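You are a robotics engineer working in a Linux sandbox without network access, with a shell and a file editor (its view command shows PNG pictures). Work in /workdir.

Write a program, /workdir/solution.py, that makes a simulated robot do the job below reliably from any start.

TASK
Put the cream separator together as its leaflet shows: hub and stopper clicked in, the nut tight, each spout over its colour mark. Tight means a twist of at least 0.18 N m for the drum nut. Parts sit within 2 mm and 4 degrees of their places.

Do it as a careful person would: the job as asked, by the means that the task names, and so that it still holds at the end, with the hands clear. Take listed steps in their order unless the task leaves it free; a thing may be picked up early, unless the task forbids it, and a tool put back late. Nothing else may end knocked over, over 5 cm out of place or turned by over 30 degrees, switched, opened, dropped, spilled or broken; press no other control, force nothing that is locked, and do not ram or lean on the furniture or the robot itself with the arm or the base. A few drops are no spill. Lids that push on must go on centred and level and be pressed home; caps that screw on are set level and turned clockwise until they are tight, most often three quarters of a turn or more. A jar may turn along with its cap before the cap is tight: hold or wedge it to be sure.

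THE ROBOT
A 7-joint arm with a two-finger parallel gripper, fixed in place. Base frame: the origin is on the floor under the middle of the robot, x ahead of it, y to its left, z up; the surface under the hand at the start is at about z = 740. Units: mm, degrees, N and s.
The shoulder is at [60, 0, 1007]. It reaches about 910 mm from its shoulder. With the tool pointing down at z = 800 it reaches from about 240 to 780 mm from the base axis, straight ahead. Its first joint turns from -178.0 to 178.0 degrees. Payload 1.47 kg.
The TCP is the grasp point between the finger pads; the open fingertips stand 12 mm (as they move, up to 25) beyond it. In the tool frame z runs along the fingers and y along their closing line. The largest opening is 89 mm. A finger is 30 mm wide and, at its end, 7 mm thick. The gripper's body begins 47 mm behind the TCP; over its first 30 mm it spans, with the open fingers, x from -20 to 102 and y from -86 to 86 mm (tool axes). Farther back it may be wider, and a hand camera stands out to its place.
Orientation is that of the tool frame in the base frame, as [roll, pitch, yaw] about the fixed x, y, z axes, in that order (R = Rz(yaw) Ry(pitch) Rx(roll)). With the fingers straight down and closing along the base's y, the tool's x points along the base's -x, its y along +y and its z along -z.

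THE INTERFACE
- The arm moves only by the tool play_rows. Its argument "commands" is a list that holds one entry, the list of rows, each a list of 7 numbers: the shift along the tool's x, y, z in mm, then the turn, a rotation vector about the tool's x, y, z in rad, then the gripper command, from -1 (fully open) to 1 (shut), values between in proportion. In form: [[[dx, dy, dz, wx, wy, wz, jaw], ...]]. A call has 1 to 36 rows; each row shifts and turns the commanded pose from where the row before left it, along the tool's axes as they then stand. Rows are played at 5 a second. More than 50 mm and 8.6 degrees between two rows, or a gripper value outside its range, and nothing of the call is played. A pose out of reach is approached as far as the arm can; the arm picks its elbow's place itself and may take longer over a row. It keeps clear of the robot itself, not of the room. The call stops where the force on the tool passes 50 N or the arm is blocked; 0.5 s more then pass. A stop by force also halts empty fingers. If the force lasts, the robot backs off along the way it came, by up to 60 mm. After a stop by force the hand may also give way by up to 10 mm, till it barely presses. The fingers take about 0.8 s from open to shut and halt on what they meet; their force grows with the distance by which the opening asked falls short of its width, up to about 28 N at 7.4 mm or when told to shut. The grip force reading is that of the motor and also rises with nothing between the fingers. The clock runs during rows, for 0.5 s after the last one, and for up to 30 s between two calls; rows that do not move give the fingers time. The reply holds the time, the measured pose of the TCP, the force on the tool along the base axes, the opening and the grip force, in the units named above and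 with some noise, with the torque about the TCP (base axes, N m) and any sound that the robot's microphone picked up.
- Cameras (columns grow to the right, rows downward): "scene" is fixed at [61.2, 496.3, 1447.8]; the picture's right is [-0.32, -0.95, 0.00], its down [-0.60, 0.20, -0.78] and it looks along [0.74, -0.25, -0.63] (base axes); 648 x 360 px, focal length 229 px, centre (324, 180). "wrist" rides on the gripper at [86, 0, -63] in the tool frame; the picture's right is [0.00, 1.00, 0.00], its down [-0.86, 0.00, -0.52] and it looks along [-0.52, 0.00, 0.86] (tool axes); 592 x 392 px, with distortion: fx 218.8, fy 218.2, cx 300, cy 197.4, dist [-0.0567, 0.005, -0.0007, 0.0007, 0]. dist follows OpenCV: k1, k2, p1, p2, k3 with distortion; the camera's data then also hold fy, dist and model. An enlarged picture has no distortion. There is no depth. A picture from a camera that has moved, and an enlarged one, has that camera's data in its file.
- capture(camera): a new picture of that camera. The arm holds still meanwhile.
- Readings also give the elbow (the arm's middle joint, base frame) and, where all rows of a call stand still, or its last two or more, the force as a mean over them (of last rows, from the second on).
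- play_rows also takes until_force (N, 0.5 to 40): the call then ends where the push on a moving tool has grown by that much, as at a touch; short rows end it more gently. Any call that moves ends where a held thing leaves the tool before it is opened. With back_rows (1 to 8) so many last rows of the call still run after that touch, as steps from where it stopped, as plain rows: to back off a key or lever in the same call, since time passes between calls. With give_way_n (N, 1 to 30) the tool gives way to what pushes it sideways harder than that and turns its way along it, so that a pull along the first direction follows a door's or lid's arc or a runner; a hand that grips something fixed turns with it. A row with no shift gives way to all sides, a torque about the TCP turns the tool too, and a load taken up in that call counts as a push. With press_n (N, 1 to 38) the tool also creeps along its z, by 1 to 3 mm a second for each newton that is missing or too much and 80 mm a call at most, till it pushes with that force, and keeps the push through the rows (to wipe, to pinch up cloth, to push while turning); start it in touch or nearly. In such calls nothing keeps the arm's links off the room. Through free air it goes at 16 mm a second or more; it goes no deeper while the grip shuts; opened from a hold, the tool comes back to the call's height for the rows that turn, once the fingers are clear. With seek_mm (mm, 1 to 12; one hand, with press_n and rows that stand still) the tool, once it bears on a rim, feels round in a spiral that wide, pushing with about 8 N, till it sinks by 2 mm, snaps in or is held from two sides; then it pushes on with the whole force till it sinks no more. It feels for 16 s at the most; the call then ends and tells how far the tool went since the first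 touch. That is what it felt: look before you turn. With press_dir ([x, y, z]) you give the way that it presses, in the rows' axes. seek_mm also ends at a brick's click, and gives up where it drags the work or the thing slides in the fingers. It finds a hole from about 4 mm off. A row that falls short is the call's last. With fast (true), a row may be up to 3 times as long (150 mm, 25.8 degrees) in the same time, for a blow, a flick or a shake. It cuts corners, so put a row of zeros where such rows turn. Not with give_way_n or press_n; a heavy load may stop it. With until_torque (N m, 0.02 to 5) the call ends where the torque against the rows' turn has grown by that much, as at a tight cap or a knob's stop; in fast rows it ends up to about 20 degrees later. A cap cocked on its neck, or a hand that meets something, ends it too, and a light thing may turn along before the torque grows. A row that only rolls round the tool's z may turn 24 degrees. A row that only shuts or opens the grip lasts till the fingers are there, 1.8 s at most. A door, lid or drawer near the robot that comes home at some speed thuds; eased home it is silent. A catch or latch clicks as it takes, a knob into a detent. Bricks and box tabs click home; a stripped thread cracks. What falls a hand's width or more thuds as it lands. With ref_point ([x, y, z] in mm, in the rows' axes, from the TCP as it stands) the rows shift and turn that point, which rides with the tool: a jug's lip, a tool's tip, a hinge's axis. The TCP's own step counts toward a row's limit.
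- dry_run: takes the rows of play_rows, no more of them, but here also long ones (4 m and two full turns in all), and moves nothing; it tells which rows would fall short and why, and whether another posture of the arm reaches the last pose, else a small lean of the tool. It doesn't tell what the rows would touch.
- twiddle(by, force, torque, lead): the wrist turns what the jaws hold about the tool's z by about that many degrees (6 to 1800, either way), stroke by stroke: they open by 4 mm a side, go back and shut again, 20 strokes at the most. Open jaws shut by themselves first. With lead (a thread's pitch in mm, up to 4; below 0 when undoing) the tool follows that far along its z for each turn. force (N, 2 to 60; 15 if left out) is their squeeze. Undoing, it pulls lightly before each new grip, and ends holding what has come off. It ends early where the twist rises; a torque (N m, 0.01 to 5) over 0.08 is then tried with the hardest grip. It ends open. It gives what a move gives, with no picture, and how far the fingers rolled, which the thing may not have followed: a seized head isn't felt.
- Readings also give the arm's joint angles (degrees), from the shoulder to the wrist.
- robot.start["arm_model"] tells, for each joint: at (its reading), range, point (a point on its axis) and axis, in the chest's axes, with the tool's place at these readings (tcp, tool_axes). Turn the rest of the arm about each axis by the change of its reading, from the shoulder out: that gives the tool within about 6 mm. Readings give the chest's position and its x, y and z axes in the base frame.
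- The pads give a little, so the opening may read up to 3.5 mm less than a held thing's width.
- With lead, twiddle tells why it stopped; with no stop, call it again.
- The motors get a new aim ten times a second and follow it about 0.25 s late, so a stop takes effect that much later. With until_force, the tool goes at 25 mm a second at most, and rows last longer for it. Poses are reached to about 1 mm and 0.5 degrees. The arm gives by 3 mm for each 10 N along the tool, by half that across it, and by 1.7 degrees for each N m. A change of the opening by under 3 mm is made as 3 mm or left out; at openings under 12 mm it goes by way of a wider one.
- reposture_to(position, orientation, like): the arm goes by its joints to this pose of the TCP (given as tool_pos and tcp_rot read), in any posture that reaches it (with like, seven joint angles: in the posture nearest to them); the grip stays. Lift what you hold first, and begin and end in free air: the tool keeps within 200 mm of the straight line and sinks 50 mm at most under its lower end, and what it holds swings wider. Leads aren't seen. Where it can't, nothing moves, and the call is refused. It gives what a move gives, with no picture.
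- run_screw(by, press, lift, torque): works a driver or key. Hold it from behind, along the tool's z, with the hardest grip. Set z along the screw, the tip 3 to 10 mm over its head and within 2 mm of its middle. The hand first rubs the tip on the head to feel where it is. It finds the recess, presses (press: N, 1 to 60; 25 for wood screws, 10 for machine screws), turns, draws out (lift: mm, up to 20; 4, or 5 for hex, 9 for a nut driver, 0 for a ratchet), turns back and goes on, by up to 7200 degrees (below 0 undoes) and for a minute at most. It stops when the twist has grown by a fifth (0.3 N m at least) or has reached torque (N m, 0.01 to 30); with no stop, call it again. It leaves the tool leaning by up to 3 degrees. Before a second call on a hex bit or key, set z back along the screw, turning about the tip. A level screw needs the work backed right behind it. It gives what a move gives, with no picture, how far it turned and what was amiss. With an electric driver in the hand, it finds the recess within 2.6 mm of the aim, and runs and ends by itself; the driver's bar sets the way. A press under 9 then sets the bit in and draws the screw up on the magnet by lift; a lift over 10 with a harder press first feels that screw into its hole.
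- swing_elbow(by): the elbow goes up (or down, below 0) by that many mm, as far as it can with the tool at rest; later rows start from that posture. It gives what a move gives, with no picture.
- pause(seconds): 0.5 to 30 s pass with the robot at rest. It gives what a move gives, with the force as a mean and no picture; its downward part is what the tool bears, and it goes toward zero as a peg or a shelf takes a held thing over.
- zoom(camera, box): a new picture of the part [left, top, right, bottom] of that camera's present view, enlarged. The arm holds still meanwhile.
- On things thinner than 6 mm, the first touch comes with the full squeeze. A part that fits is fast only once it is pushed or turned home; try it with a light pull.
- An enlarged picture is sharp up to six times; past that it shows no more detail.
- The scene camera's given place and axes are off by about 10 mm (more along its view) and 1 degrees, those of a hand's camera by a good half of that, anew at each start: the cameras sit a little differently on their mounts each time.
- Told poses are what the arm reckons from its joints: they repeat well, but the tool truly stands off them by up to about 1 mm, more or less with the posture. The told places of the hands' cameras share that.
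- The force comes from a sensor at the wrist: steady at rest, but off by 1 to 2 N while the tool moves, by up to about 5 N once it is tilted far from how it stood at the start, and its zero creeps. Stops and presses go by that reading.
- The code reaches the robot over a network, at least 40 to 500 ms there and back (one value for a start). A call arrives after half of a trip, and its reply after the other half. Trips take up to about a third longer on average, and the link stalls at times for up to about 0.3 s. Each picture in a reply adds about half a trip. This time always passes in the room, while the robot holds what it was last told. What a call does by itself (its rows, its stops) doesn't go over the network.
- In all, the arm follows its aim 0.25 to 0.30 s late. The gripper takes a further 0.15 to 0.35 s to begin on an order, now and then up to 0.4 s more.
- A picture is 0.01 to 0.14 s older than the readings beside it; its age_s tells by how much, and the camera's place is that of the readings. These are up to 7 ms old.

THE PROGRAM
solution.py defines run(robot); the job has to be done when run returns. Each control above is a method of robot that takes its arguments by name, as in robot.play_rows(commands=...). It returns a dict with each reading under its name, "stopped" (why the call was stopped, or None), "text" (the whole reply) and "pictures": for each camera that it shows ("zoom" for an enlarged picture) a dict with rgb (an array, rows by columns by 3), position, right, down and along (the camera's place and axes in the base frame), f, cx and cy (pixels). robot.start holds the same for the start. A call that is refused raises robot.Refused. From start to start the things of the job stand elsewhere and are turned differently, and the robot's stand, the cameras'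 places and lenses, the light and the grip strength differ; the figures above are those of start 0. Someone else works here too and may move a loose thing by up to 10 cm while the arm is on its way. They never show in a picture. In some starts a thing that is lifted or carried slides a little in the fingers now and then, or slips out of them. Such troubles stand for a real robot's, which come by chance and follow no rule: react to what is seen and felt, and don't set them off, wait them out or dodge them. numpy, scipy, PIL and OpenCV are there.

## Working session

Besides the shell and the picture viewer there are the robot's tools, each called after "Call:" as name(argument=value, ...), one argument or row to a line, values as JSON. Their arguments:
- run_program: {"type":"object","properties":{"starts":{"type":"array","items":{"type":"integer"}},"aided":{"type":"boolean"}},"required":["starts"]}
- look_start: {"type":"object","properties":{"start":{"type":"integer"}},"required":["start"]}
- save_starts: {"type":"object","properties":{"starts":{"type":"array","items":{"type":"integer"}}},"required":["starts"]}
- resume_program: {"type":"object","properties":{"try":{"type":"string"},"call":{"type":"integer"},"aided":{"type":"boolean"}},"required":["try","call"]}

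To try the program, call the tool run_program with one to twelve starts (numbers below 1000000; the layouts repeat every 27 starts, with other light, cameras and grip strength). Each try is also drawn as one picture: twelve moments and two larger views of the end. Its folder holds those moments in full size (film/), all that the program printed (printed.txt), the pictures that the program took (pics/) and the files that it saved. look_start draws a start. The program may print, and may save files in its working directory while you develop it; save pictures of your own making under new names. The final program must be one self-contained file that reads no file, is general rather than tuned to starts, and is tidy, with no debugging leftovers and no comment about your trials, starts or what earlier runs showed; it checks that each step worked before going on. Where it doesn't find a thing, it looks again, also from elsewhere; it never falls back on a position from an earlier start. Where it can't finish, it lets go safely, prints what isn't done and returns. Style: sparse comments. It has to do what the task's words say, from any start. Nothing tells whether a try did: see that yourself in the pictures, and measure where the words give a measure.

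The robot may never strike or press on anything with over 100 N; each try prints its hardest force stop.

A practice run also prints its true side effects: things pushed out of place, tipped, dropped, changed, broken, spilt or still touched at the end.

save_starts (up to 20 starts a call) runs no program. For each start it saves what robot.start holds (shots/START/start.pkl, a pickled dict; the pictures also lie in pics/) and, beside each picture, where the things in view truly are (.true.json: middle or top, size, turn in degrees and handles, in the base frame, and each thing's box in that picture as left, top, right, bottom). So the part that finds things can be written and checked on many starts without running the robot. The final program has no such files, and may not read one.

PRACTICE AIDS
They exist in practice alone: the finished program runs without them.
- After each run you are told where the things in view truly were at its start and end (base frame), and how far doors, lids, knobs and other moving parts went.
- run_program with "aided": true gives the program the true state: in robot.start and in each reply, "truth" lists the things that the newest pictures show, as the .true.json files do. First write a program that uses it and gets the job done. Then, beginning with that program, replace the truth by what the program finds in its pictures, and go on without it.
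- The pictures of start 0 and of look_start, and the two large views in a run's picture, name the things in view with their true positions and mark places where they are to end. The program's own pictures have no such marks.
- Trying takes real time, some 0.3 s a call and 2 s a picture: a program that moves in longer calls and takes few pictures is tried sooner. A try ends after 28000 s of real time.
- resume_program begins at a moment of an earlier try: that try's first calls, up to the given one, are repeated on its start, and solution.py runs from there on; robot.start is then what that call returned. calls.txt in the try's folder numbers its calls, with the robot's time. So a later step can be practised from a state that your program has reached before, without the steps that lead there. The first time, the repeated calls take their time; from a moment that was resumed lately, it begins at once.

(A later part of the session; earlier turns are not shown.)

```bash
cd /workdir && ls && for f in src/*.py; do echo "=== $f"; cat $f; done
```

```text
dev
mkexp.sh
pics
runs
shots
solution.py
src
start0
summ.py
=== src/a_geom.py
"""Assembles the cream separator, finding every part with the wrist camera."""
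import cv2
import numpy as np
from scipy.spatial.transform import Rotation

UP = np.array([0., 0., 1.])
X_AXIS, Y_AXIS = np.eye(3)[:2]
TABLE, MAT = 740., 750.


# ---------------------------------------------------------------- geometry

def unit(v):
    v = np.asarray(v, float)
    return v / np.maximum(np.linalg.norm(v, axis=-1, keepdims=True), 1e-12)


def norm(v):
    return np.linalg.norm(v, axis=-1)


def spin(rotvec):
    return Rotation.from_rotvec(rotvec).as_matrix()


def turn(axis, degrees):
    return spin(unit(axis) * np.radians(degrees))


def rotvec(R):
    return Rotation.from_matrix(R).as_rotvec()


def heading(degrees):
    a = np.radians(degrees)
    return np.stack([np.cos(a), np.sin(a), 0 * a], -1)


def bearing(v):
    return np.degrees(np.arctan2(v[..., 1], v[..., 0]))


def wrap(degrees):
    return (degrees + 180) % 360 - 180


def angle(a, b):
    return np.degrees(np.arccos(np.clip(np.sum(unit(a) * unit(b), -1), -1, 1)))


def at_height(p, z):
    return np.array([p[0], p[1], z], float)


def swing(a, b):
    """The shortest rotation that takes direction a to direction b."""
    axis = np.cross(a, b)
    if norm(axis) < 1e-9:
        axis = np.cross(a, X_AXIS if abs(a[0]) < .9 else Y_AXIS)
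    return turn(axis, angle(a, b))


def tool_down(yaw, pitch=0.):
    """Fingers down with the camera toward `yaw`, then leaning by `pitch` to point that way."""
    x = heading(yaw)
    return np.c_[x, np.cross(-UP, x), -UP] @ turn(Y_AXIS, pitch)


class Pose:
    def __init__(self, p, R=np.eye(3)):
        self.p, self.R = np.array(p, float), np.array(R, float)

    @property
    def axis(self):
        return self.R[:, 2]

    @property
    def tilt(self):
        return float(angle(self.axis, UP))

    def __call__(self, points):
        return np.asarray(points, float) @ self.R.T + self.p

    def __mul__(self, other):
        return Pose(self(other.p), self.R @ other.R)

    def local(self, points):
        return (np.asarray(points, float) - self.p) @ self.R

    def inverse(self):
        return Pose(-self.p @ self.R, self.R.T)

    def shifted(self, d):
        return Pose(self.p + d, self.R)

    def turned(self, R, about):
        return Pose(about + R @ (self.p - about), R @ self.R)


def box_distance(points, boxes):
    """Signed distance of each point from the nearest of the boxes (low and high corner)."""
    p = points[..., None, :]
    d = np.maximum(boxes[:, 0] - p, p - boxes[:, 1])
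    return (norm(np.maximum(d, 0)) + np.minimum(d.max(-1), 0)).min(-1)


def boxes_block(boxes, points, eye):
    """Whether any box lies on the line from each point to the eye."""
    d = eye - points
    d = np.where(np.abs(d) < 1e-9, 1e-9, d)[:, None]
    a, b = (boxes[:, 0] - points[:, None]) / d, (boxes[:, 1] - points[:, None]) / d
    near, far = np.minimum(a, b).max(-1), np.maximum(a, b).min(-1)
    return ((near < far) & (far > 0) & (near < 1)).any(1)

=== src/b_shapes.py

# ---------------------------------------------------------------- shapes of the parts

class Shape:
    """A body of revolution, given by its section (radius, height), counter-clockwise."""

    def __init__(self, name, colour, section, lines=()):
        self.name, self.colour = name, colour
        self.a = np.array(section, float)
        self.b = np.roll(self.a, -1, 0)
        self.normal = unit((self.b - self.a)[:, ::-1] * [1, -1])
        self.radius, self.height = self.a.max(0)
        self.middle = np.array([0, 0, self.height / 2])
        self.extent = np.hypot(self.radius, self.height / 2)
        self.lines = np.array(lines, float).reshape(-1, 2, 3)
        self.step = np.clip(self.radius / 9, 2, 5)
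        self._make_creases()
        self.skin, self.skin_normal = self._make_skin(self.step * 1.6)
        self.cloud = self._make_cloud()

    def _make_creases(self):
        before = np.roll(self.normal, 1, 0)
        rows = []
        for (r, z), m, n in zip(self.a, before, self.normal):
            bend = np.degrees(np.arctan2(m[0] * n[1] - m[1] * n[0], m @ n))
            if r > 0 and abs(bend) > 12:
                count = int(max(16, 2 * np.pi * r / self.step))
                rows += [(r, z, 360 * i / count, *m, *n, bend) for i in range(count)]
        rows = np.array(rows)
        out = heading(rows[:, 2])
        self.crease = out * rows[:, :1] + UP * rows[:, 1:2]
        self.tangent = np.cross(UP, out)
        self.faces = [out * rows[:, i:i + 1] + UP * rows[:, i + 1:i + 2] for i in (3, 5)]
        self.bend = rows[:, 7]

    def _make_skin(self, step):
        points, normals = [], []
        for a, b, n in zip(self.a, self.b, self.normal):
            count = int(norm(b - a) / step + .7)
            for r, z in a + (b - a) * ((np.arange(count) + .5) / max(count, 1))[:, None]:
                if r > 0:
                    out = heading(np.linspace(0, 360, int(2 * np.pi * r / step) + 3)[1:])
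                    points.append(out * r + UP * z)
                    normals.append(out * n[0] + UP * n[1])
        return np.vstack(points), np.vstack(normals)

    def _make_cloud(self):
        points = np.vstack([self.crease[self.bend > 0], self.skin, self._line_points()[0]])
        return points[np.unique(np.round(points / (1.5 * self.step)), axis=0, return_index=True)[1]]

    def _line_points(self):
        t = np.linspace(.04, .96, 16)[:, None, None]
        a, b = self.lines[:, 0], self.lines[:, 1]
        return (a + (b - a) * t).reshape(-1, 3), np.tile(unit(b - a), (len(t), 1))

    def blocks(self, points, eye):
        """Whether the body lies between each point and the eye (both in its own frame)."""
        d = eye - points
        nr, nz = self.normal.T
        gap = np.sum(self.normal * self.a, 1) - nz * points[:, 2:]
        slope = nz * d[:, 2:]
        A = nr ** 2 * np.sum(d[:, :2] ** 2, 1)[:, None] - slope ** 2
        B = nr ** 2 * np.sum(d[:, :2] * points[:, :2], 1)[:, None] + gap * slope
        C = nr ** 2 * np.sum(points[:, :2] ** 2, 1)[:, None] - gap ** 2
        root = np.sqrt(np.maximum(B * B - A * C, 0))
        t = (np.stack([root, -root]) - B) / np.where(np.abs(A) < 1e-9, 1e-9, A)
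        r = np.hypot(points[:, :1] + t * d[:, :1], points[:, 1:2] + t * d[:, 1:2]) - self.a[:, 0]
        z = points[:, 2:] + t * d[:, 2:] - self.a[:, 1]
        along = z * nr - r * nz
        on = (np.abs(r * nr + z * nz) < .01) & (along >= 0) & (along <= norm(self.b - self.a))
        return (on & (t > 0) & (t < 1)).any((0, 2))

    def edges(self, eye):
        """Points, directions and weights of the edges that show from the eye."""
        front = [np.sum(f * (eye - self.crease), 1) > 0 for f in self.faces]
        outline = (front[0] != front[1]) & (self.bend > 0)
        keep = outline | (front[0] & front[1] & (np.abs(self.bend) > 30))
        inner = np.where(self.bend > 0, .5, .2) * np.minimum(np.abs(self.bend) / 90, 1) ** 2
        points, tangents = [self.crease[keep]], [self.tangent[keep]]
        lifts, weights = [unit(self.faces[0] + self.faces[1])[keep]], [np.where(outline, 1, inner)[keep]]
        for a, b, n in zip(self.a, self.b, self.normal):
            count = int(norm(b - a) / self.step + .3)
            cosine = n @ (a - [0, eye[2]]) / max(n[0] * np.hypot(eye[0], eye[1]), 1e-9)
            if count and n[0] > .05 and abs(cosine) < 1:
                rz = a + (b - a) * ((np.arange(count) + .5) / count)[:, None]
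                for side in (-1, 1):
                    out = heading(bearing(eye) + side * np.degrees(np.arccos(cosine)))
                    points.append(out * rz[:, :1] + UP * rz[:, 1:])
                    tangents.append(np.tile(UP * n[0] - out * n[1], (count, 1)))
                    lifts.append(np.tile(out * n[0] + UP * n[1], (count, 1)))
                    weights.append(np.ones(count))
        p, t = self._line_points()
        points, tangents = np.vstack(points + [p]), np.vstack(tangents + [t])
        weights = np.concatenate(weights + [np.ones(len(p))])
        keep = ~self.blocks(points + .2 * np.vstack(lifts + [0 * p]), eye)
        return points[keep], tangents[keep], weights[keep]

    def surface(self, eye):
        points = (self.skin + .2 * self.skin_normal)[np.sum(self.skin_normal * unit(eye - self.skin), 1) > .3]
        points = points[::len(points) // 120 + 1]
        return points[~self.blocks(points, eye)]

    def lowest(self, R):
        """Height of the lowest point over the body's origin, for an orientation."""
        return np.min(self.a[:, 1] * R[2, 2] - self.a[:, 0] * np.sqrt(max(1 - R[2, 2] ** 2, 0)))


SPIGOT = [(47.5, 0), (50.5, 0), (53, 2.5), (53, 6), (57.5, 6)]
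SPOUT = [(33, 6), (47.5, 6)] + SPIGOT + [(57.5, 42), (54.5, 42), (54.5, 9), (36, 9), (36, 20), (33, 20)]
CHUTE = [[(58, y, 22), (112, y, 15)] for y in (-11, 11)]

HOUSING = Shape('housing', 'red', [
    (0, 0), (76, 0), (76, 6), (57.5, 86), (57.5, 100), (54.5, 100), (54.5, 80), (10, 80), (10, 86),
    (4, 86), (4, 99), (3, 100), (0, 100)])
HUB = Shape('hub', 'steel', [
    (4.2, 16), (4.2, 1), (5, 0), (31, 0), (31, 7), (26, 7), (26, 10), (12, 10), (12, 24), (9, 24), (9, 60),
    (8, 60), (8, 80), (0, 80), (0, 16)])
GASKET = Shape('gasket', 'red', [(27, 0), (31, 0), (31, 4), (27, 4)])
DISC = Shape('cone disc', 'steel', [
    (23.5, 0), (25, 0), (25, 2.5), (12.5, 16), (12.5, 18), (9.6, 18), (9.6, 14), (12, 14)])
NECKED = Shape('long necked disc', 'blue', [
    (23.5, 0), (25, 0), (25, 2.5), (12.5, 16), (12.5, 24), (9.6, 24), (9.6, 14), (12, 14)])
HOOD = Shape('hood', 'steel', [
    (27.5, 0), (31, 0), (31, 30), (17, 45), (17, 54), (13.5, 54), (13.5, 44), (27.5, 29)])
NUT = Shape('nut', 'yellow', [(8.2, 0), (17, 0), (17, 12), (8.2, 12)])
SKIM = Shape('skim milk spout', 'white', SPOUT, CHUTE)
CREAM = Shape('cream spout', 'yellow', SPOUT, CHUTE)
CHAMBER = Shape('float chamber', 'white', [(0, 6), (47.5, 6)] + SPIGOT + [
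    (57.5, 32), (54.5, 32), (54.5, 9), (28, 9), (28, 15), (25.5, 15), (25.5, 9), (0, 9)])
FLOAT = Shape('float', 'red', [(0, 0), (22, 0), (24, 2), (24, 14), (22, 16), (0, 16)])
BOWL = Shape('milk bowl', 'white', [(0, 6), (47.5, 6)] + SPIGOT + [
    (80, 48), (80, 66), (77, 66), (77, 49), (55, 9), (11, 9), (11, 28), (6, 28), (6, 9), (0, 9)])
STOPPER = Shape('stopper', 'blue', [
    (0, 0), (4, 0), (5.5, 2), (5.5, 13), (9, 13), (9, 17), (5, 17), (5, 50), (8, 50), (11, 53), (11, 67),
    (8, 70), (0, 70)])
PEG = Shape('peg', 'wood', [(0, 0), (12, 0), (12, 22), (7, 22), (7, 28), (0, 28)])

=== src/c_vision.py

# ---------------------------------------------------------------- pictures and edge fitting

def finger_tip(opening):
    """How far the finger tips stand beyond the TCP."""
    return np.sqrt(55. ** 2 - (opening / 2 - 9) ** 2) - 30.04


def hand_boxes(opening):
    """The gripper in the tool frame: four boxes for the fingers' ends, then the rest."""
    y, z = opening / 2, finger_tip(opening)
    pairs = [[(-15, y, z - 39), (15, y + 7, z)], [(-8, y + 7, z - 39), (8, y + 13, z - 9)],
             [(-14, y - 1, z - 58), (14, y + 19, z - 39)], [(-7, y + 19, z - 70), (7, y + 31, z - 47)],
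             [(-7, y + 31, z - 105), (7, y + 43, z - 58)], [(-14, min(y, 16), -50), (14, y + 5, z - 52)]]
    boxes = []
    for low, high in pairs:
        boxes += [[low, high], [(low[0], -high[1], low[2]), (high[0], -low[1], high[2])]]
    boxes += [[(-22, -51, -90), (22, 51, -47)], [(-32, -51, -175), (32, 51, -90)],
              [(-52, -19, -115), (-22, 19, -73)], [(72, -17, -95), (112, 17, -55)],
              [(30, -8, -125), (80, 8, -85)], [(-44, -44, -290), (44, 44, -175)]]
    return np.array(boxes, float)


def sample(image, uv):
    flat = np.asarray(uv, np.float32).reshape(-1, np.shape(uv)[-2], 2)
    out = cv2.remap(image, flat, None, cv2.INTER_LINEAR, borderMode=cv2.BORDER_REPLICATE)
    return out.reshape(np.shape(uv)[:-1] + image.shape[2:])


class Camera:
    """The wrist camera's place on the tool: as told, and the correction found for it."""

    def __init__(self, start):
        self.picture = start['pictures']['wrist']
        self.told = reported_pose(start).inverse() * picture_pose(self.picture)
        self.fix = Pose(np.zeros(3))
        self.white = np.ones(3)

    @property
    def mount(self):
        return self.told * self.fix

    def box(self, tool, points, most=6.):
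        """The part of the camera's picture that holds the points."""
        pic = self.picture
        h, w = pic['rgb'].shape[:2]
        p = (tool * self.mount).local(points)
        xy = np.clip(p[:, :2] / np.maximum(p[:, 2:], 1), -1.6, 1.6)
        r = np.sum(xy ** 2, 1, keepdims=True)
        uv = xy * (1 + pic['dist'][0] * r + pic['dist'][1] * r * r) * pic['f'] + [pic['cx'], pic['cy']]
        low, high = np.clip(uv.min(0), 0, [w, h]), np.clip(uv.max(0), 0, [w, h])
        half = np.array([w, h]) / 2 * max(1 / most, np.max((high - low) / [w, h]))
        centre = np.clip((low + high) / 2, half, [w, h] - half)
        return [int(round(x)) for x in (*(centre - half), *(centre + half))]


def reported_pose(reply):
    return Pose(reply['tool_pos'], Rotation.from_euler('xyz', reply['tcp_rot'], degrees=True).as_matrix())


def picture_pose(pic):
    axes = np.c_[pic['right'], pic['down'], pic['along']]
    return Pose(pic['position'], Rotation.from_matrix(axes).as_matrix())


class View:
    def __init__(self, pic, camera, opening, things=()):
        self.camera, self.rgb = camera, np.asarray(pic['rgb'], np.float32)
        self.told = picture_pose(pic)
        self.tool = self.told * camera.told.inverse()
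        self.f, self.centre = pic['f'], np.array([pic['cx'], pic['cy']]) - .5
        self.size = np.array(self.rgb.shape[1::-1])
        self.hand = hand_boxes(opening)[:13] + np.array([-1.2, 1.2])[:, None]
        self.things = list(things)
        self.smooth = cv2.GaussianBlur(self.rgb, (0, 0), .9)
        self.grain = max(1., 2.5 * float(np.median(norm(self.smooth[:, 2:] - self.smooth[:, :-2]))) / 2)
        self.cache = {}

    @property
    def pose(self):
        return self.told * self.camera.fix

    def project(self, points):
        p = self.pose.local(points)
        return p[..., :2] / np.maximum(p[..., 2:], 1) * self.f + self.centre

    def ray(self, uv):
        xy = (np.asarray(uv, float) - self.centre) / self.f
        return np.concatenate([xy, np.ones_like(xy[..., :1])], -1) @ self.pose.R.T

    def on_level(self, uv, z):
        d, eye = self.ray(uv), self.pose.p
        return eye + d * ((z - eye[2]) / np.minimum(d[..., 2:], -1e-3))

    def scale(self, point):
        return self.f / max(self.pose.local(point)[2], 20)

    def shows(self, points, others=()):
        uv, eye = self.project(points), self.pose.p
        seen = np.all((uv > 3) & (uv < self.size - 4), 1) & (self.pose.local(points)[:, 2] > 10)
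        seen &= ~boxes_block(self.hand, self.tool.local(points), self.tool.local(eye))
        for shape, pose in (*self.things, *others):
            if seen.any():
                seen[seen] = ~shape.blocks(pose.local(points[seen]), pose.local(eye))
        return seen

    def outline(self, shape, pose, others=()):
        """The shape's visible edges: points, pixels, normals in the picture and weights."""
        p, t, w = shape.edges(pose.local(self.pose.p))
        p, t = pose(p), t @ pose.R.T
        seen = self.shows(p, others)
        p, t, w = p[seen], t[seen], w[seen]
        uv = self.project(p)
        along = self.project(p + .1 * t) - uv
        length = np.minimum(norm(along) / (.1 * self.scale(pose(shape.middle))), 1)
        return p, uv, unit(along[:, ::-1] * [1, -1]), w * length

    def nearest_edge(self, uv, normal, reach):
        """For each pixel, the offset along its normal to the likeliest edge, and its clarity."""
        steps = np.arange(-int(reach) - 3, int(reach) + 4.)
        side = normal[:, None, ::-1] * [-1.5, 1.5]
        line = uv[:, None] + normal[:, None] * steps[:, None]
        left, middle, right = (sample(self.smooth, line + k * side) for k in (-1, 0, 1))
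        mean = (left + middle + right) / 3
        across = norm(mean[:, 2:] - mean[:, :-2]) / 2
        along = norm(right - left)[:, 1:-1] / 3
        before, here, after = across[:, :-2], across[:, 1:-1], across[:, 2:]
        peak = (here >= before) & (here > after) & (here > 1.7 * along[:, 1:-1])
        offset = steps[2:-2] + .5 * (before - after) / np.minimum(before - 2 * here + after, -1e-6)
        clarity = peak * here ** 2 / (here ** 2 + (2 * self.grain) ** 2)
        merit = clarity * here ** .3 * np.exp(-np.minimum((offset / reach) ** 2, 30))
        best = np.arange(len(uv)), merit.argmax(1)
        return np.where(peak[best], offset[best], 0), clarity[best]

    def misfit(self, shape, pose, reach, others=()):
        """Edge points, the directions in which they are measured, their errors (mm) and weights."""
        p, uv, normal, w = self.outline(shape, pose, others)
        if len(p) < 3:
            return np.zeros((0, 3)), np.zeros((0, 3)), np.zeros(0), np.zeros(0), np.zeros(0)
        camera = self.pose
        offset, clarity = self.nearest_edge(uv, normal, max(reach * self.scale(pose(shape.middle)), 1.8))
        q = camera.local(p)
        direction = np.c_[normal, -np.sum(normal * q[:, :2], 1) / q[:, 2]] @ camera.R.T
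        return p, direction, offset * q[:, 2] / self.f, w, clarity


def robust(error, reach):
    return 1 / (1 + (error / (.5 * reach)) ** 2) ** 2


def fit(shape, pose, views, reach=4., slack=(30, 30, 30, 30), frame=np.eye(3), others=()):
    """Draws the pose onto the edges in the views; returns it and the share of edges found.

    `slack` is how far it is expected to move: mm along the axes of `frame`, then degrees of tilt.
    """
    first = pose
    stiff = np.zeros((6, 6))
    stiff[:3, :3] = frame @ np.diag(1 / np.square(slack[:3])) @ frame.T
    own = np.outer(pose.axis, pose.axis)
    stiff[3:, 3:] = (np.eye(3) - own) / np.radians(slack[3]) ** 2 + own * (1 if len(shape.lines) else 1e5)
    for now in (reach, reach, .6 * reach, .4 * reach, max(.25 * reach, .6), .6):
        centre = pose(shape.middle)
        p, d, error, w, clarity = map(np.concatenate, zip(*(v.misfit(shape, pose, now, others) for v in views)))
        if len(p) < 12:
            return pose, 0.
        J = np.c_[d, np.cross(p - centre, d)]
        moved = np.r_[centre - first(shape.middle), rotvec(pose.R @ first.R.T)]
        x = np.zeros(6)
        for spread in (2, 1, .7):
            k = w * clarity * robust(error - J @ x, max(spread * now, .6)) / max(now, .8) ** 2
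            x = np.linalg.solve(J.T @ (J * k[:, None]) + stiff, J.T @ (k * error) - stiff @ moved)
        pose = pose.turned(spin(x[3:]), centre).shifted(x[:3])
    near = max(.5, 1.1 / max(v.scale(centre) for v in views))
    return pose, float(np.sum(w * clarity * np.exp(-((error - J @ x) / near) ** 2 / 2)) / (w.sum() + 3))

=== src/d_arm.py


# ---------------------------------------------------------------- the arm

FULLY_OPEN = 88.8


class Kinematics:
    """The arm's joints, for telling beforehand which poses it reaches."""

    def __init__(self, start):
        model = start['arm_model']
        self.rest, self.limits = np.radians(model['at']), np.radians(model['range'])
        self.points, self.axes = np.array(model['point']) + start['chest position'], unit(model['axis'])
        self.tool = reported_pose(start)
        self.cross = np.cross(np.eye(3)[None], self.axes[:, None])
        self.shoulder = self.points[0]

    def forward(self, q):
        R, t = np.tile(np.eye(3), (len(q), 1, 1)), np.zeros((len(q), 3))
        points, axes = [], []
        for point, axis, K, a in zip(self.points, self.axes, self.cross, (q - self.rest).T[..., None, None]):
            points.append(R @ point + t)
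            axes.append(R @ axis)
            R = R @ (np.eye(3) + np.sin(a) * K + (1 - np.cos(a)) * (K @ K))
            t = points[-1] - R @ point
        return R @ self.tool.p + t, R @ self.tool.R, np.stack(points, 1), np.stack(axes, 1)

    def solve(self, p, R, q=None):
        """Joint angles for the poses, elbow up, and how ill each suits the arm (inf: out of reach)."""
        p, R = np.reshape(p, (-1, 3)), np.reshape(R, (-1, 3, 3))
        fresh = q is None
        if fresh:
            q = np.tile(np.radians([0., 10, 0, 100, 0, 80, 0]), (len(p), 1))
            q[:, 0] = np.radians(bearing(p - 240 * R[:, :, 2] - self.shoulder))
            q[:, 6] = q[:, 0] - np.arctan2(R[:, 1, 0] + R[:, 0, 1], R[:, 0, 0] - R[:, 1, 1])
        q, free = np.array(q, float).reshape(-1, 7), [0, 1, 3, 4, 5, 6]
        for _ in range(24):
            now, axes_now, points, axes = self.forward(q)
            error = np.c_[p - now, 250 * rotvec(R @ axes_now.transpose(0, 2, 1))]
            J = np.concatenate([np.cross(axes, now[:, None] - points), 250 * axes], 2)[:, free]
            step = np.linalg.solve(J @ J.transpose(0, 2, 1) + 100 * np.eye(6), J @ error[..., None])[..., 0]
            q[:, free] += step * np.minimum(1, .4 / (np.abs(step).max(1, keepdims=True) + 1e-9))
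            q[:, :6] = np.clip(q[:, :6], *self.limits[:6].T)
        if fresh:
            q[:, 6] = np.radians(wrap(np.degrees(q[:, 6])))
        a = np.degrees(q)
        strain = sum(np.maximum(x, 0) ** 2 for x in (
            (np.abs(a[:, 6]) - 135) / 22, (a[:, 3] - 128) / 14, (35 - a[:, 3]) / 15, (np.abs(a[:, 4]) - 70) / 30,
            (22 - a[:, 5]) / 12, (a[:, 5] - 125) / 20, (190 - norm((points[:, 4] - self.shoulder)[:, :2])) / 50))
        return q, np.where((norm(error) < 1) & (np.abs(a[:, 6]) < 168), strain, np.inf)


class Arm:
    def __init__(self, robot):
        self.robot = robot
        self.kinematics = Kinematics(robot.start)
        self.jaw = -1.
        self.note(robot.start)

    def note(self, reply):
        self.reply, self.pose, self.opening = reply, reported_pose(reply), reply['grip_width']
        self.joints = np.radians(reply['joint angles'])
        self.force = np.array(reply.get('mean force', reply['wrist_force']), float)
        self.stopped = reply['stopped']

    def rows(self, poses, step, degrees=8.):
        rows, here = [], self.pose
        for pose in poses:
            twist = rotvec(here.R.T @ pose.R)
            count = int(max(norm(pose.p - here.p) / step, np.degrees(norm(twist)) / degrees)) + 1
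            for i in range(count):
                shift = (pose.p - here.p) @ here.R @ spin(twist * i / count) / count
                rows.append([*shift, *twist / count, self.jaw])
            here = pose
        return rows

    def play(self, rows, **options):
        """Plays the rows; tells whether they ran to their end."""
        for i in range(0, len(rows), 36):
            self.note(self.robot.play_rows(commands=[np.array(rows[i:i + 36], float).tolist()], **options))
            if self.stopped:
                break
        return not self.stopped

    def move(self, *poses, step=20.):
        return self.play(self.rows(poses, step))

    def feel(self, *poses, force=3., step=3.):
        """Moves slowly until the tool meets something; tells whether it did."""
        return not self.play(self.rows(poses, step, 2.), until_force=force)

    def rest(self, rows=1, **options):
        self.play([[0, 0, 0, 0, 0, 0, self.jaw]] * rows, **options)

    def set_jaw(self, opening):
        self.jaw = float(np.clip(1 - 2 * opening / FULLY_OPEN, -1, 1))

    def grip(self, opening):
        self.set_jaw(opening)
        for _ in range(3):
            self.rest()
            if not self.stopped:
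                break

    def jump(self, pose, joints):
        angles = Rotation.from_matrix(pose.R).as_euler('xyz', degrees=True)
        try:
            self.note(self.robot.reposture_to(
                position=pose.p.tolist(), orientation=angles.tolist(), like=np.degrees(joints).tolist()))
        except self.robot.Refused:
            return False
        return not self.stopped
```

```bash
cd /workdir && cat /tmp/e.py; echo ======; cat dev/exp.py; echo ======; cat dev/tools.py; echo ======; cat dev/showdata.py; echo =====; cat dev/bundle.py; cat mkexp.sh; cat dev/mont.py
```

```text
def run(robot):
    import time
    a=Arm(robot); cam=Camera(robot.start); out=[]; truth={}
    def go(T):
        q,s=a.kinematics.solve(T.p,T.R)
        ok=np.isfinite(s[0]) and a.jump(T,q[0])
        if not ok: print('no',T.p.round(),s)
        return ok
    def snap(tag,box=[0,0,592,392]):
        r=robot.zoom(camera='wrist',box=box); out.append((tag,r['pictures']['zoom'],a.opening))
        for t in r['truth']: truth[(t['name'],tuple(t['centre']))]=t
        return r['truth']
    def look(P,yaw,pitch,dist):
        R=tool_down(yaw,pitch); c=Pose(np.zeros(3),R)*cam.told
        return Pose(P-c.axis*dist-c.p,R)
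    S=a.kinematics.shoulder
    azs=[-45,-15,15,45,75,100]
    if bearing(a.pose.p-S)>25: azs=azs[::-1]
    for az in azs:
        if go(Pose(at_height(S,1030)+450*heading(az),tool_down(az,36))): snap('sv%d'%az)
    H=np.array([t for t in truth.values() if t['name']=='separator housing'][-1]['centre']); az=bearing(H-S)
    for k,(yaw,pitch,d) in enumerate(((-135,0,260),(-75,15,190),(-25,0,300),(25,20,210),(80,-5,200),(140,10,280))):
        T=look(at_height(H,815),az+yaw,pitch,d)
        if go(T): snap('h%d'%k,cam.box(T,H+np.array([[x,y,z] for x in (-85,85) for y in (-85,85) for z in (-50,50)])))
    pickle.dump((out,list(truth.values()),robot.start),open('data.pkl','wb'))
    for t in truth.values():
        if 'board' in t['name'] or 'leaf' in t['name']: print({k:v for k,v in t.items() if k!='box'})
======

import pickle
def jw(w): return float(np.clip(1-2*w/88.8,-1,1))
class X:
    """experiment arm"""
    def __init__(s, robot):
        s.r=robot; s.take(robot.start); s.jaw=-1. if s.w>85 else (1. if robot.start['grasp_force']>10 else jw(s.w))
    def take(s,d):
        s.d=d
        if 'tool_pos' in d: s.pose=reported_pose(d); s.w=d['grip_width']
        return d
    def rows(s,goal,step=45.,ang=8.):
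        rv=rotvec(s.pose.R.T@goal.R); n=int(max(1,np.ceil(norm(goal.p-s.pose.p)/step),np.ceil(np.degrees(norm(rv))/ang)))
        R=s.pose.R; out=[]
        for i in range(n):
            out.append([*(R.T@(goal.p-s.pose.p)/n),*(rv/n),s.jaw]); R=R@spin(rv/n)
        return [[float(x) for x in r] for r in out]
    def play(s,rows,**kw):
        for i in range(0,len(rows),36):
            d=s.take(s.r.play_rows(commands=[[[float(x) for x in r] for r in rows[i:i+36]]],**kw))
            if d['stopped']: break
        return d
    def go(s,p,R=None,w=None,step=45.,**kw):
        if w is not None: s.jaw=jw(w)
        return s.play(s.rows(Pose(p,s.pose.R if R is None else R),step),**kw)
    def dz(s,dz,step=45.,**kw): return s.go(s.pose.p+UP*dz,step=step,**kw)
    def still(s,n,**kw): return s.play([[0,0,0,0,0,0,s.jaw]]*n,**kw)
    def grip(s,w):
        s.jaw=jw(w); return s.still(1)
    def show(s,tag=''):
        d=s.d; extra=[l for l in d['text'].split('\n') if l.split(':')[0] not in ('time_s','tool_pos','tcp_rot','wrist_force','wrist_torque','grip_width','grasp_force','joint angles','elbow','chest position','chest axes','truth',"joints allow a turn about the tool's z of")]
        print(tag,d['time_s'],d['tool_pos'],d['tcp_rot'],'F',d['wrist_force'],d['wrist_torque'],'w',d['grip_width'],d['grasp_force'],extra)
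    def truth(s,name,cam='scene'):
        t=[t for t in s.r.capture(camera=cam)['truth'] if t['name']==name]
        if not t: t=[t for t in s.r.capture(camera='wrist')['truth'] if t['name']==name]
        return t
    def tr(s,name):
        t=s.truth(name); print('   ',name,[(x['centre'],x['tilt'],x['yaw']) for x in t]); return t
    def snap(s,name,box=None,cam='wrist'):
        pic=s.r.zoom(camera=cam,box=box or [0,0,592,392])['pictures']['zoom']
        cv2.imwrite(name+'.png',pic['rgb'][...,::-1]); pickle.dump(dict(pic,tp=s.pose.p,tR=s.pose.R,width=s.w),open(name+'.pkl','wb'))
    def side(s,name,P,k=6):
        pic=s.r.start['pictures']['scene'] if not hasattr(s,'sc') else s.sc
        q=picture_pose(pic).local(P); u,v=q[:2]/q[2]*pic['f']+[pic['cx'],pic['cy']]; h,w=pic['rgb'].shape[:2]
        s.snap(name,[int(u-w/k/2),int(v-h/k/2),int(u+w/k/2),int(v+h/k/2)],'scene')
======
import sys, pickle, glob, time
import numpy as np, cv2
def load_src():
    g={}
    code=''.join(open(f).read() for f in sorted(glob.glob('/workdir/src/*.py')))
    open('/tmp/allsrc.py','w').write(code)
    exec(compile(code,'/tmp/allsrc.py','exec'),g); return g
G=load_src(); globals().update({k:v for k,v in G.items() if not k.startswith('__')})
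def start(s): return pickle.load(open(f'/workdir/shots/{s}/start.pkl','rb'))
def overlay(view, items, k=2, crop=None):
    im=cv2.resize(np.clip(view.rgb,0,255).astype(np.uint8)[...,::-1],None,fx=k,fy=k,interpolation=cv2.INTER_CUBIC)
    al=[]
    for sh,po in items:
        p,uv,n,w=view.outline(sh,po)
        al.append(uv)
        for (u,v),ww in zip(uv,w):
            cv2.circle(im,(int(((u+.5)*k-.5)*16),int(((v+.5)*k-.5)*16)),14,(255,0,255) if ww>.55 else (255,255,0),-1,cv2.LINE_AA,4)
    if crop and len(np.vstack(al)):
        uv=np.vstack(al)*k; c=(uv.min(0)+uv.max(0))/2; h=max((uv.max(0)-uv.min(0)).max()*.6,10)
        M=np.array([[crop/2/h,0,crop/2-c[0]*crop/2/h],[0,crop/2/h,crop/2-c[1]*crop/2/h]])
        im=cv2.warpAffine(im,M,(crop,crop),flags=cv2.INTER_LINEAR)
    return im
def grid(ims,cols,out='/tmp/m.png',labels=None):
    h=max(i.shape[0] for i in ims); w=max(i.shape[1] for i in ims); rows=(len(ims)+cols-1)//cols
    M=np.zeros((rows*h,cols*w,3),np.uint8)
    for k,i in enumerate(ims):
        y,x=k//cols*h,k%cols*w; M[y:y+i.shape[0],x:x+i.shape[1]]=i
        if labels: cv2.putText(M,str(labels[k]),(x+3,y+13),0,0.45,(0,255,255),1)
    cv2.imwrite(out,M)
======
import sys,pickle,cv2,numpy as np
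sys.path.insert(0,'/workdir/dev')
from tools import grid
out,tr,st=pickle.load(open(sys.argv[1]+'/data.pkl','rb'))
grid([p['rgb'][...,::-1] for t,p,w in out],4,labels=[t for t,p,w in out])
=====
from tools import *
def bundle(make, par, free, insts, cams=(), reach=(3,2,2,1.5,1,1,.7,.6,.6,.6), psig=1.5, upright=False):
    """insts: list of [pose, views]; make(par)->Shape"""
    p0=dict(par); n=len(free); cams=list(cams)
    for now in reach:
        sh=make(par); dv=[]
        for k in free:
            q=dict(par); q[k]+=.01; dv.append((make(q).a-sh.a)/.01)
        dv=np.array(dv).reshape(n,len(sh.a),2)
        N=n+6*len(insts)+6*len(cams); H=np.zeros((N,N)); g=np.zeros(N); tot=[]
        for j,(po,views) in enumerate(insts):
            c=po(sh.middle)
            for v in views:
                p,d,e,w,cl=v.misfit(sh,po,now)
                if not len(p): continue
                l=po.local(p); rz=np.c_[np.hypot(l[:,0],l[:,1]),l[:,2]]; out=unit(l*[1,1,0])@po.R.T
                ab=sh.b-sh.a; t=np.clip(((rz[:,None]-sh.a)*ab).sum(-1)/(ab**2).sum(1),0,1)
                ds=norm(sh.a+t[...,None]*ab-rz[:,None]); i=ds.argmin(1); t=t[np.arange(len(i)),i]; on=ds.min(1)<.01
                dd=dv[:,i]*(1-t)[None,:,None]+dv[:,(i+1)%len(sh.a)]*t[None,:,None]
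                J=np.zeros((len(p),N))
                J[:,:n]=((dd[...,0]*(d*out).sum(1)+dd[...,1]*(d@po.axis))*on).T
                J[:,n+6*j:n+6*j+6]=np.c_[d,np.cross(p-c,d)]
                if v.camera in cams:
                    o=n+6*len(insts)+6*cams.index(v.camera); C=v.pose
                    J[:,o:o+6]=-np.c_[d@C.R,np.cross(p-C.p,d)@C.R]
                k=w*cl*robust(e,max(now,.6))/.1
                H+=J.T@(J*k[:,None]); g+=J.T@(k*e); tot.append((w*cl*np.exp(-(e/.4)**2/2)).sum()/w.sum())
            o=n+6*j; H[o:o+3,o:o+3]+=np.eye(3)*1e-3; H[o+3:o+6,o+3:o+6]+=np.eye(3)*(1e10 if upright else 1)+np.outer(po.axis,po.axis)*(1 if len(sh.lines) else 1e6)
        for i,k in enumerate(free): H[i,i]+=1/psig**2; g[i]-=(par[k]-p0[k])/psig**2
        for j,c in enumerate(cams):
            o=n+6*len(insts)+6*j; s=1/np.array([4,4,4,.01,.01,.01])**2; H[o:o+6,o:o+6]+=np.diag(s); g[o:o+6]-=s*np.r_[c.fix.p,rotvec(c.fix.R)]
        x=np.linalg.solve(H,g)
        for i,k in enumerate(free): par[k]+=x[i]
        for j,it in enumerate(insts):
            y=x[n+6*j:n+6*j+6]; it[0]=it[0].turned(spin(y[3:]),it[0](sh.middle)).shifted(y[:3])
        for j,c in enumerate(cams):
            y=x[n+6*len(insts)+6*j:][:6]; c.fix=c.fix*Pose(y[:3],spin(y[3:]))
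    print({k:round(float(par[k]),1) for k in free}, np.round(tot,2))
    return make(par)
#!/bin/bash
cat src/*.py dev/exp.py "$1" > solution.py
import sys, cv2, numpy as np
out=sys.argv[1]; cols=int(sys.argv[2]); fs=sys.argv[3:]
sc=1.0
if fs[0].startswith('@'): sc=float(fs[0][1:]); fs=fs[1:]
ims=[cv2.imread(f) for f in fs]
ims=[cv2.resize(i,None,fx=sc,fy=sc,interpolation=cv2.INTER_AREA if sc<1 else cv2.INTER_CUBIC) for i in ims]
h=max(i.shape[0] for i in ims); w=max(i.shape[1] for i in ims)
rows=(len(ims)+cols-1)//cols
M=np.zeros((rows*h,cols*w,3),np.uint8)
for k,(i,f) in enumerate(zip(ims,fs)):
    y,x=k//cols*h,k%cols*w
    M[y:y+i.shape[0],x:x+i.shape[1]]=i
    cv2.putText(M,'/'.join(f.split('/')[-1:])[:-4],(x+3,y+12),0,0.45,(0,255,255),1)
cv2.imwrite(out,M)
```

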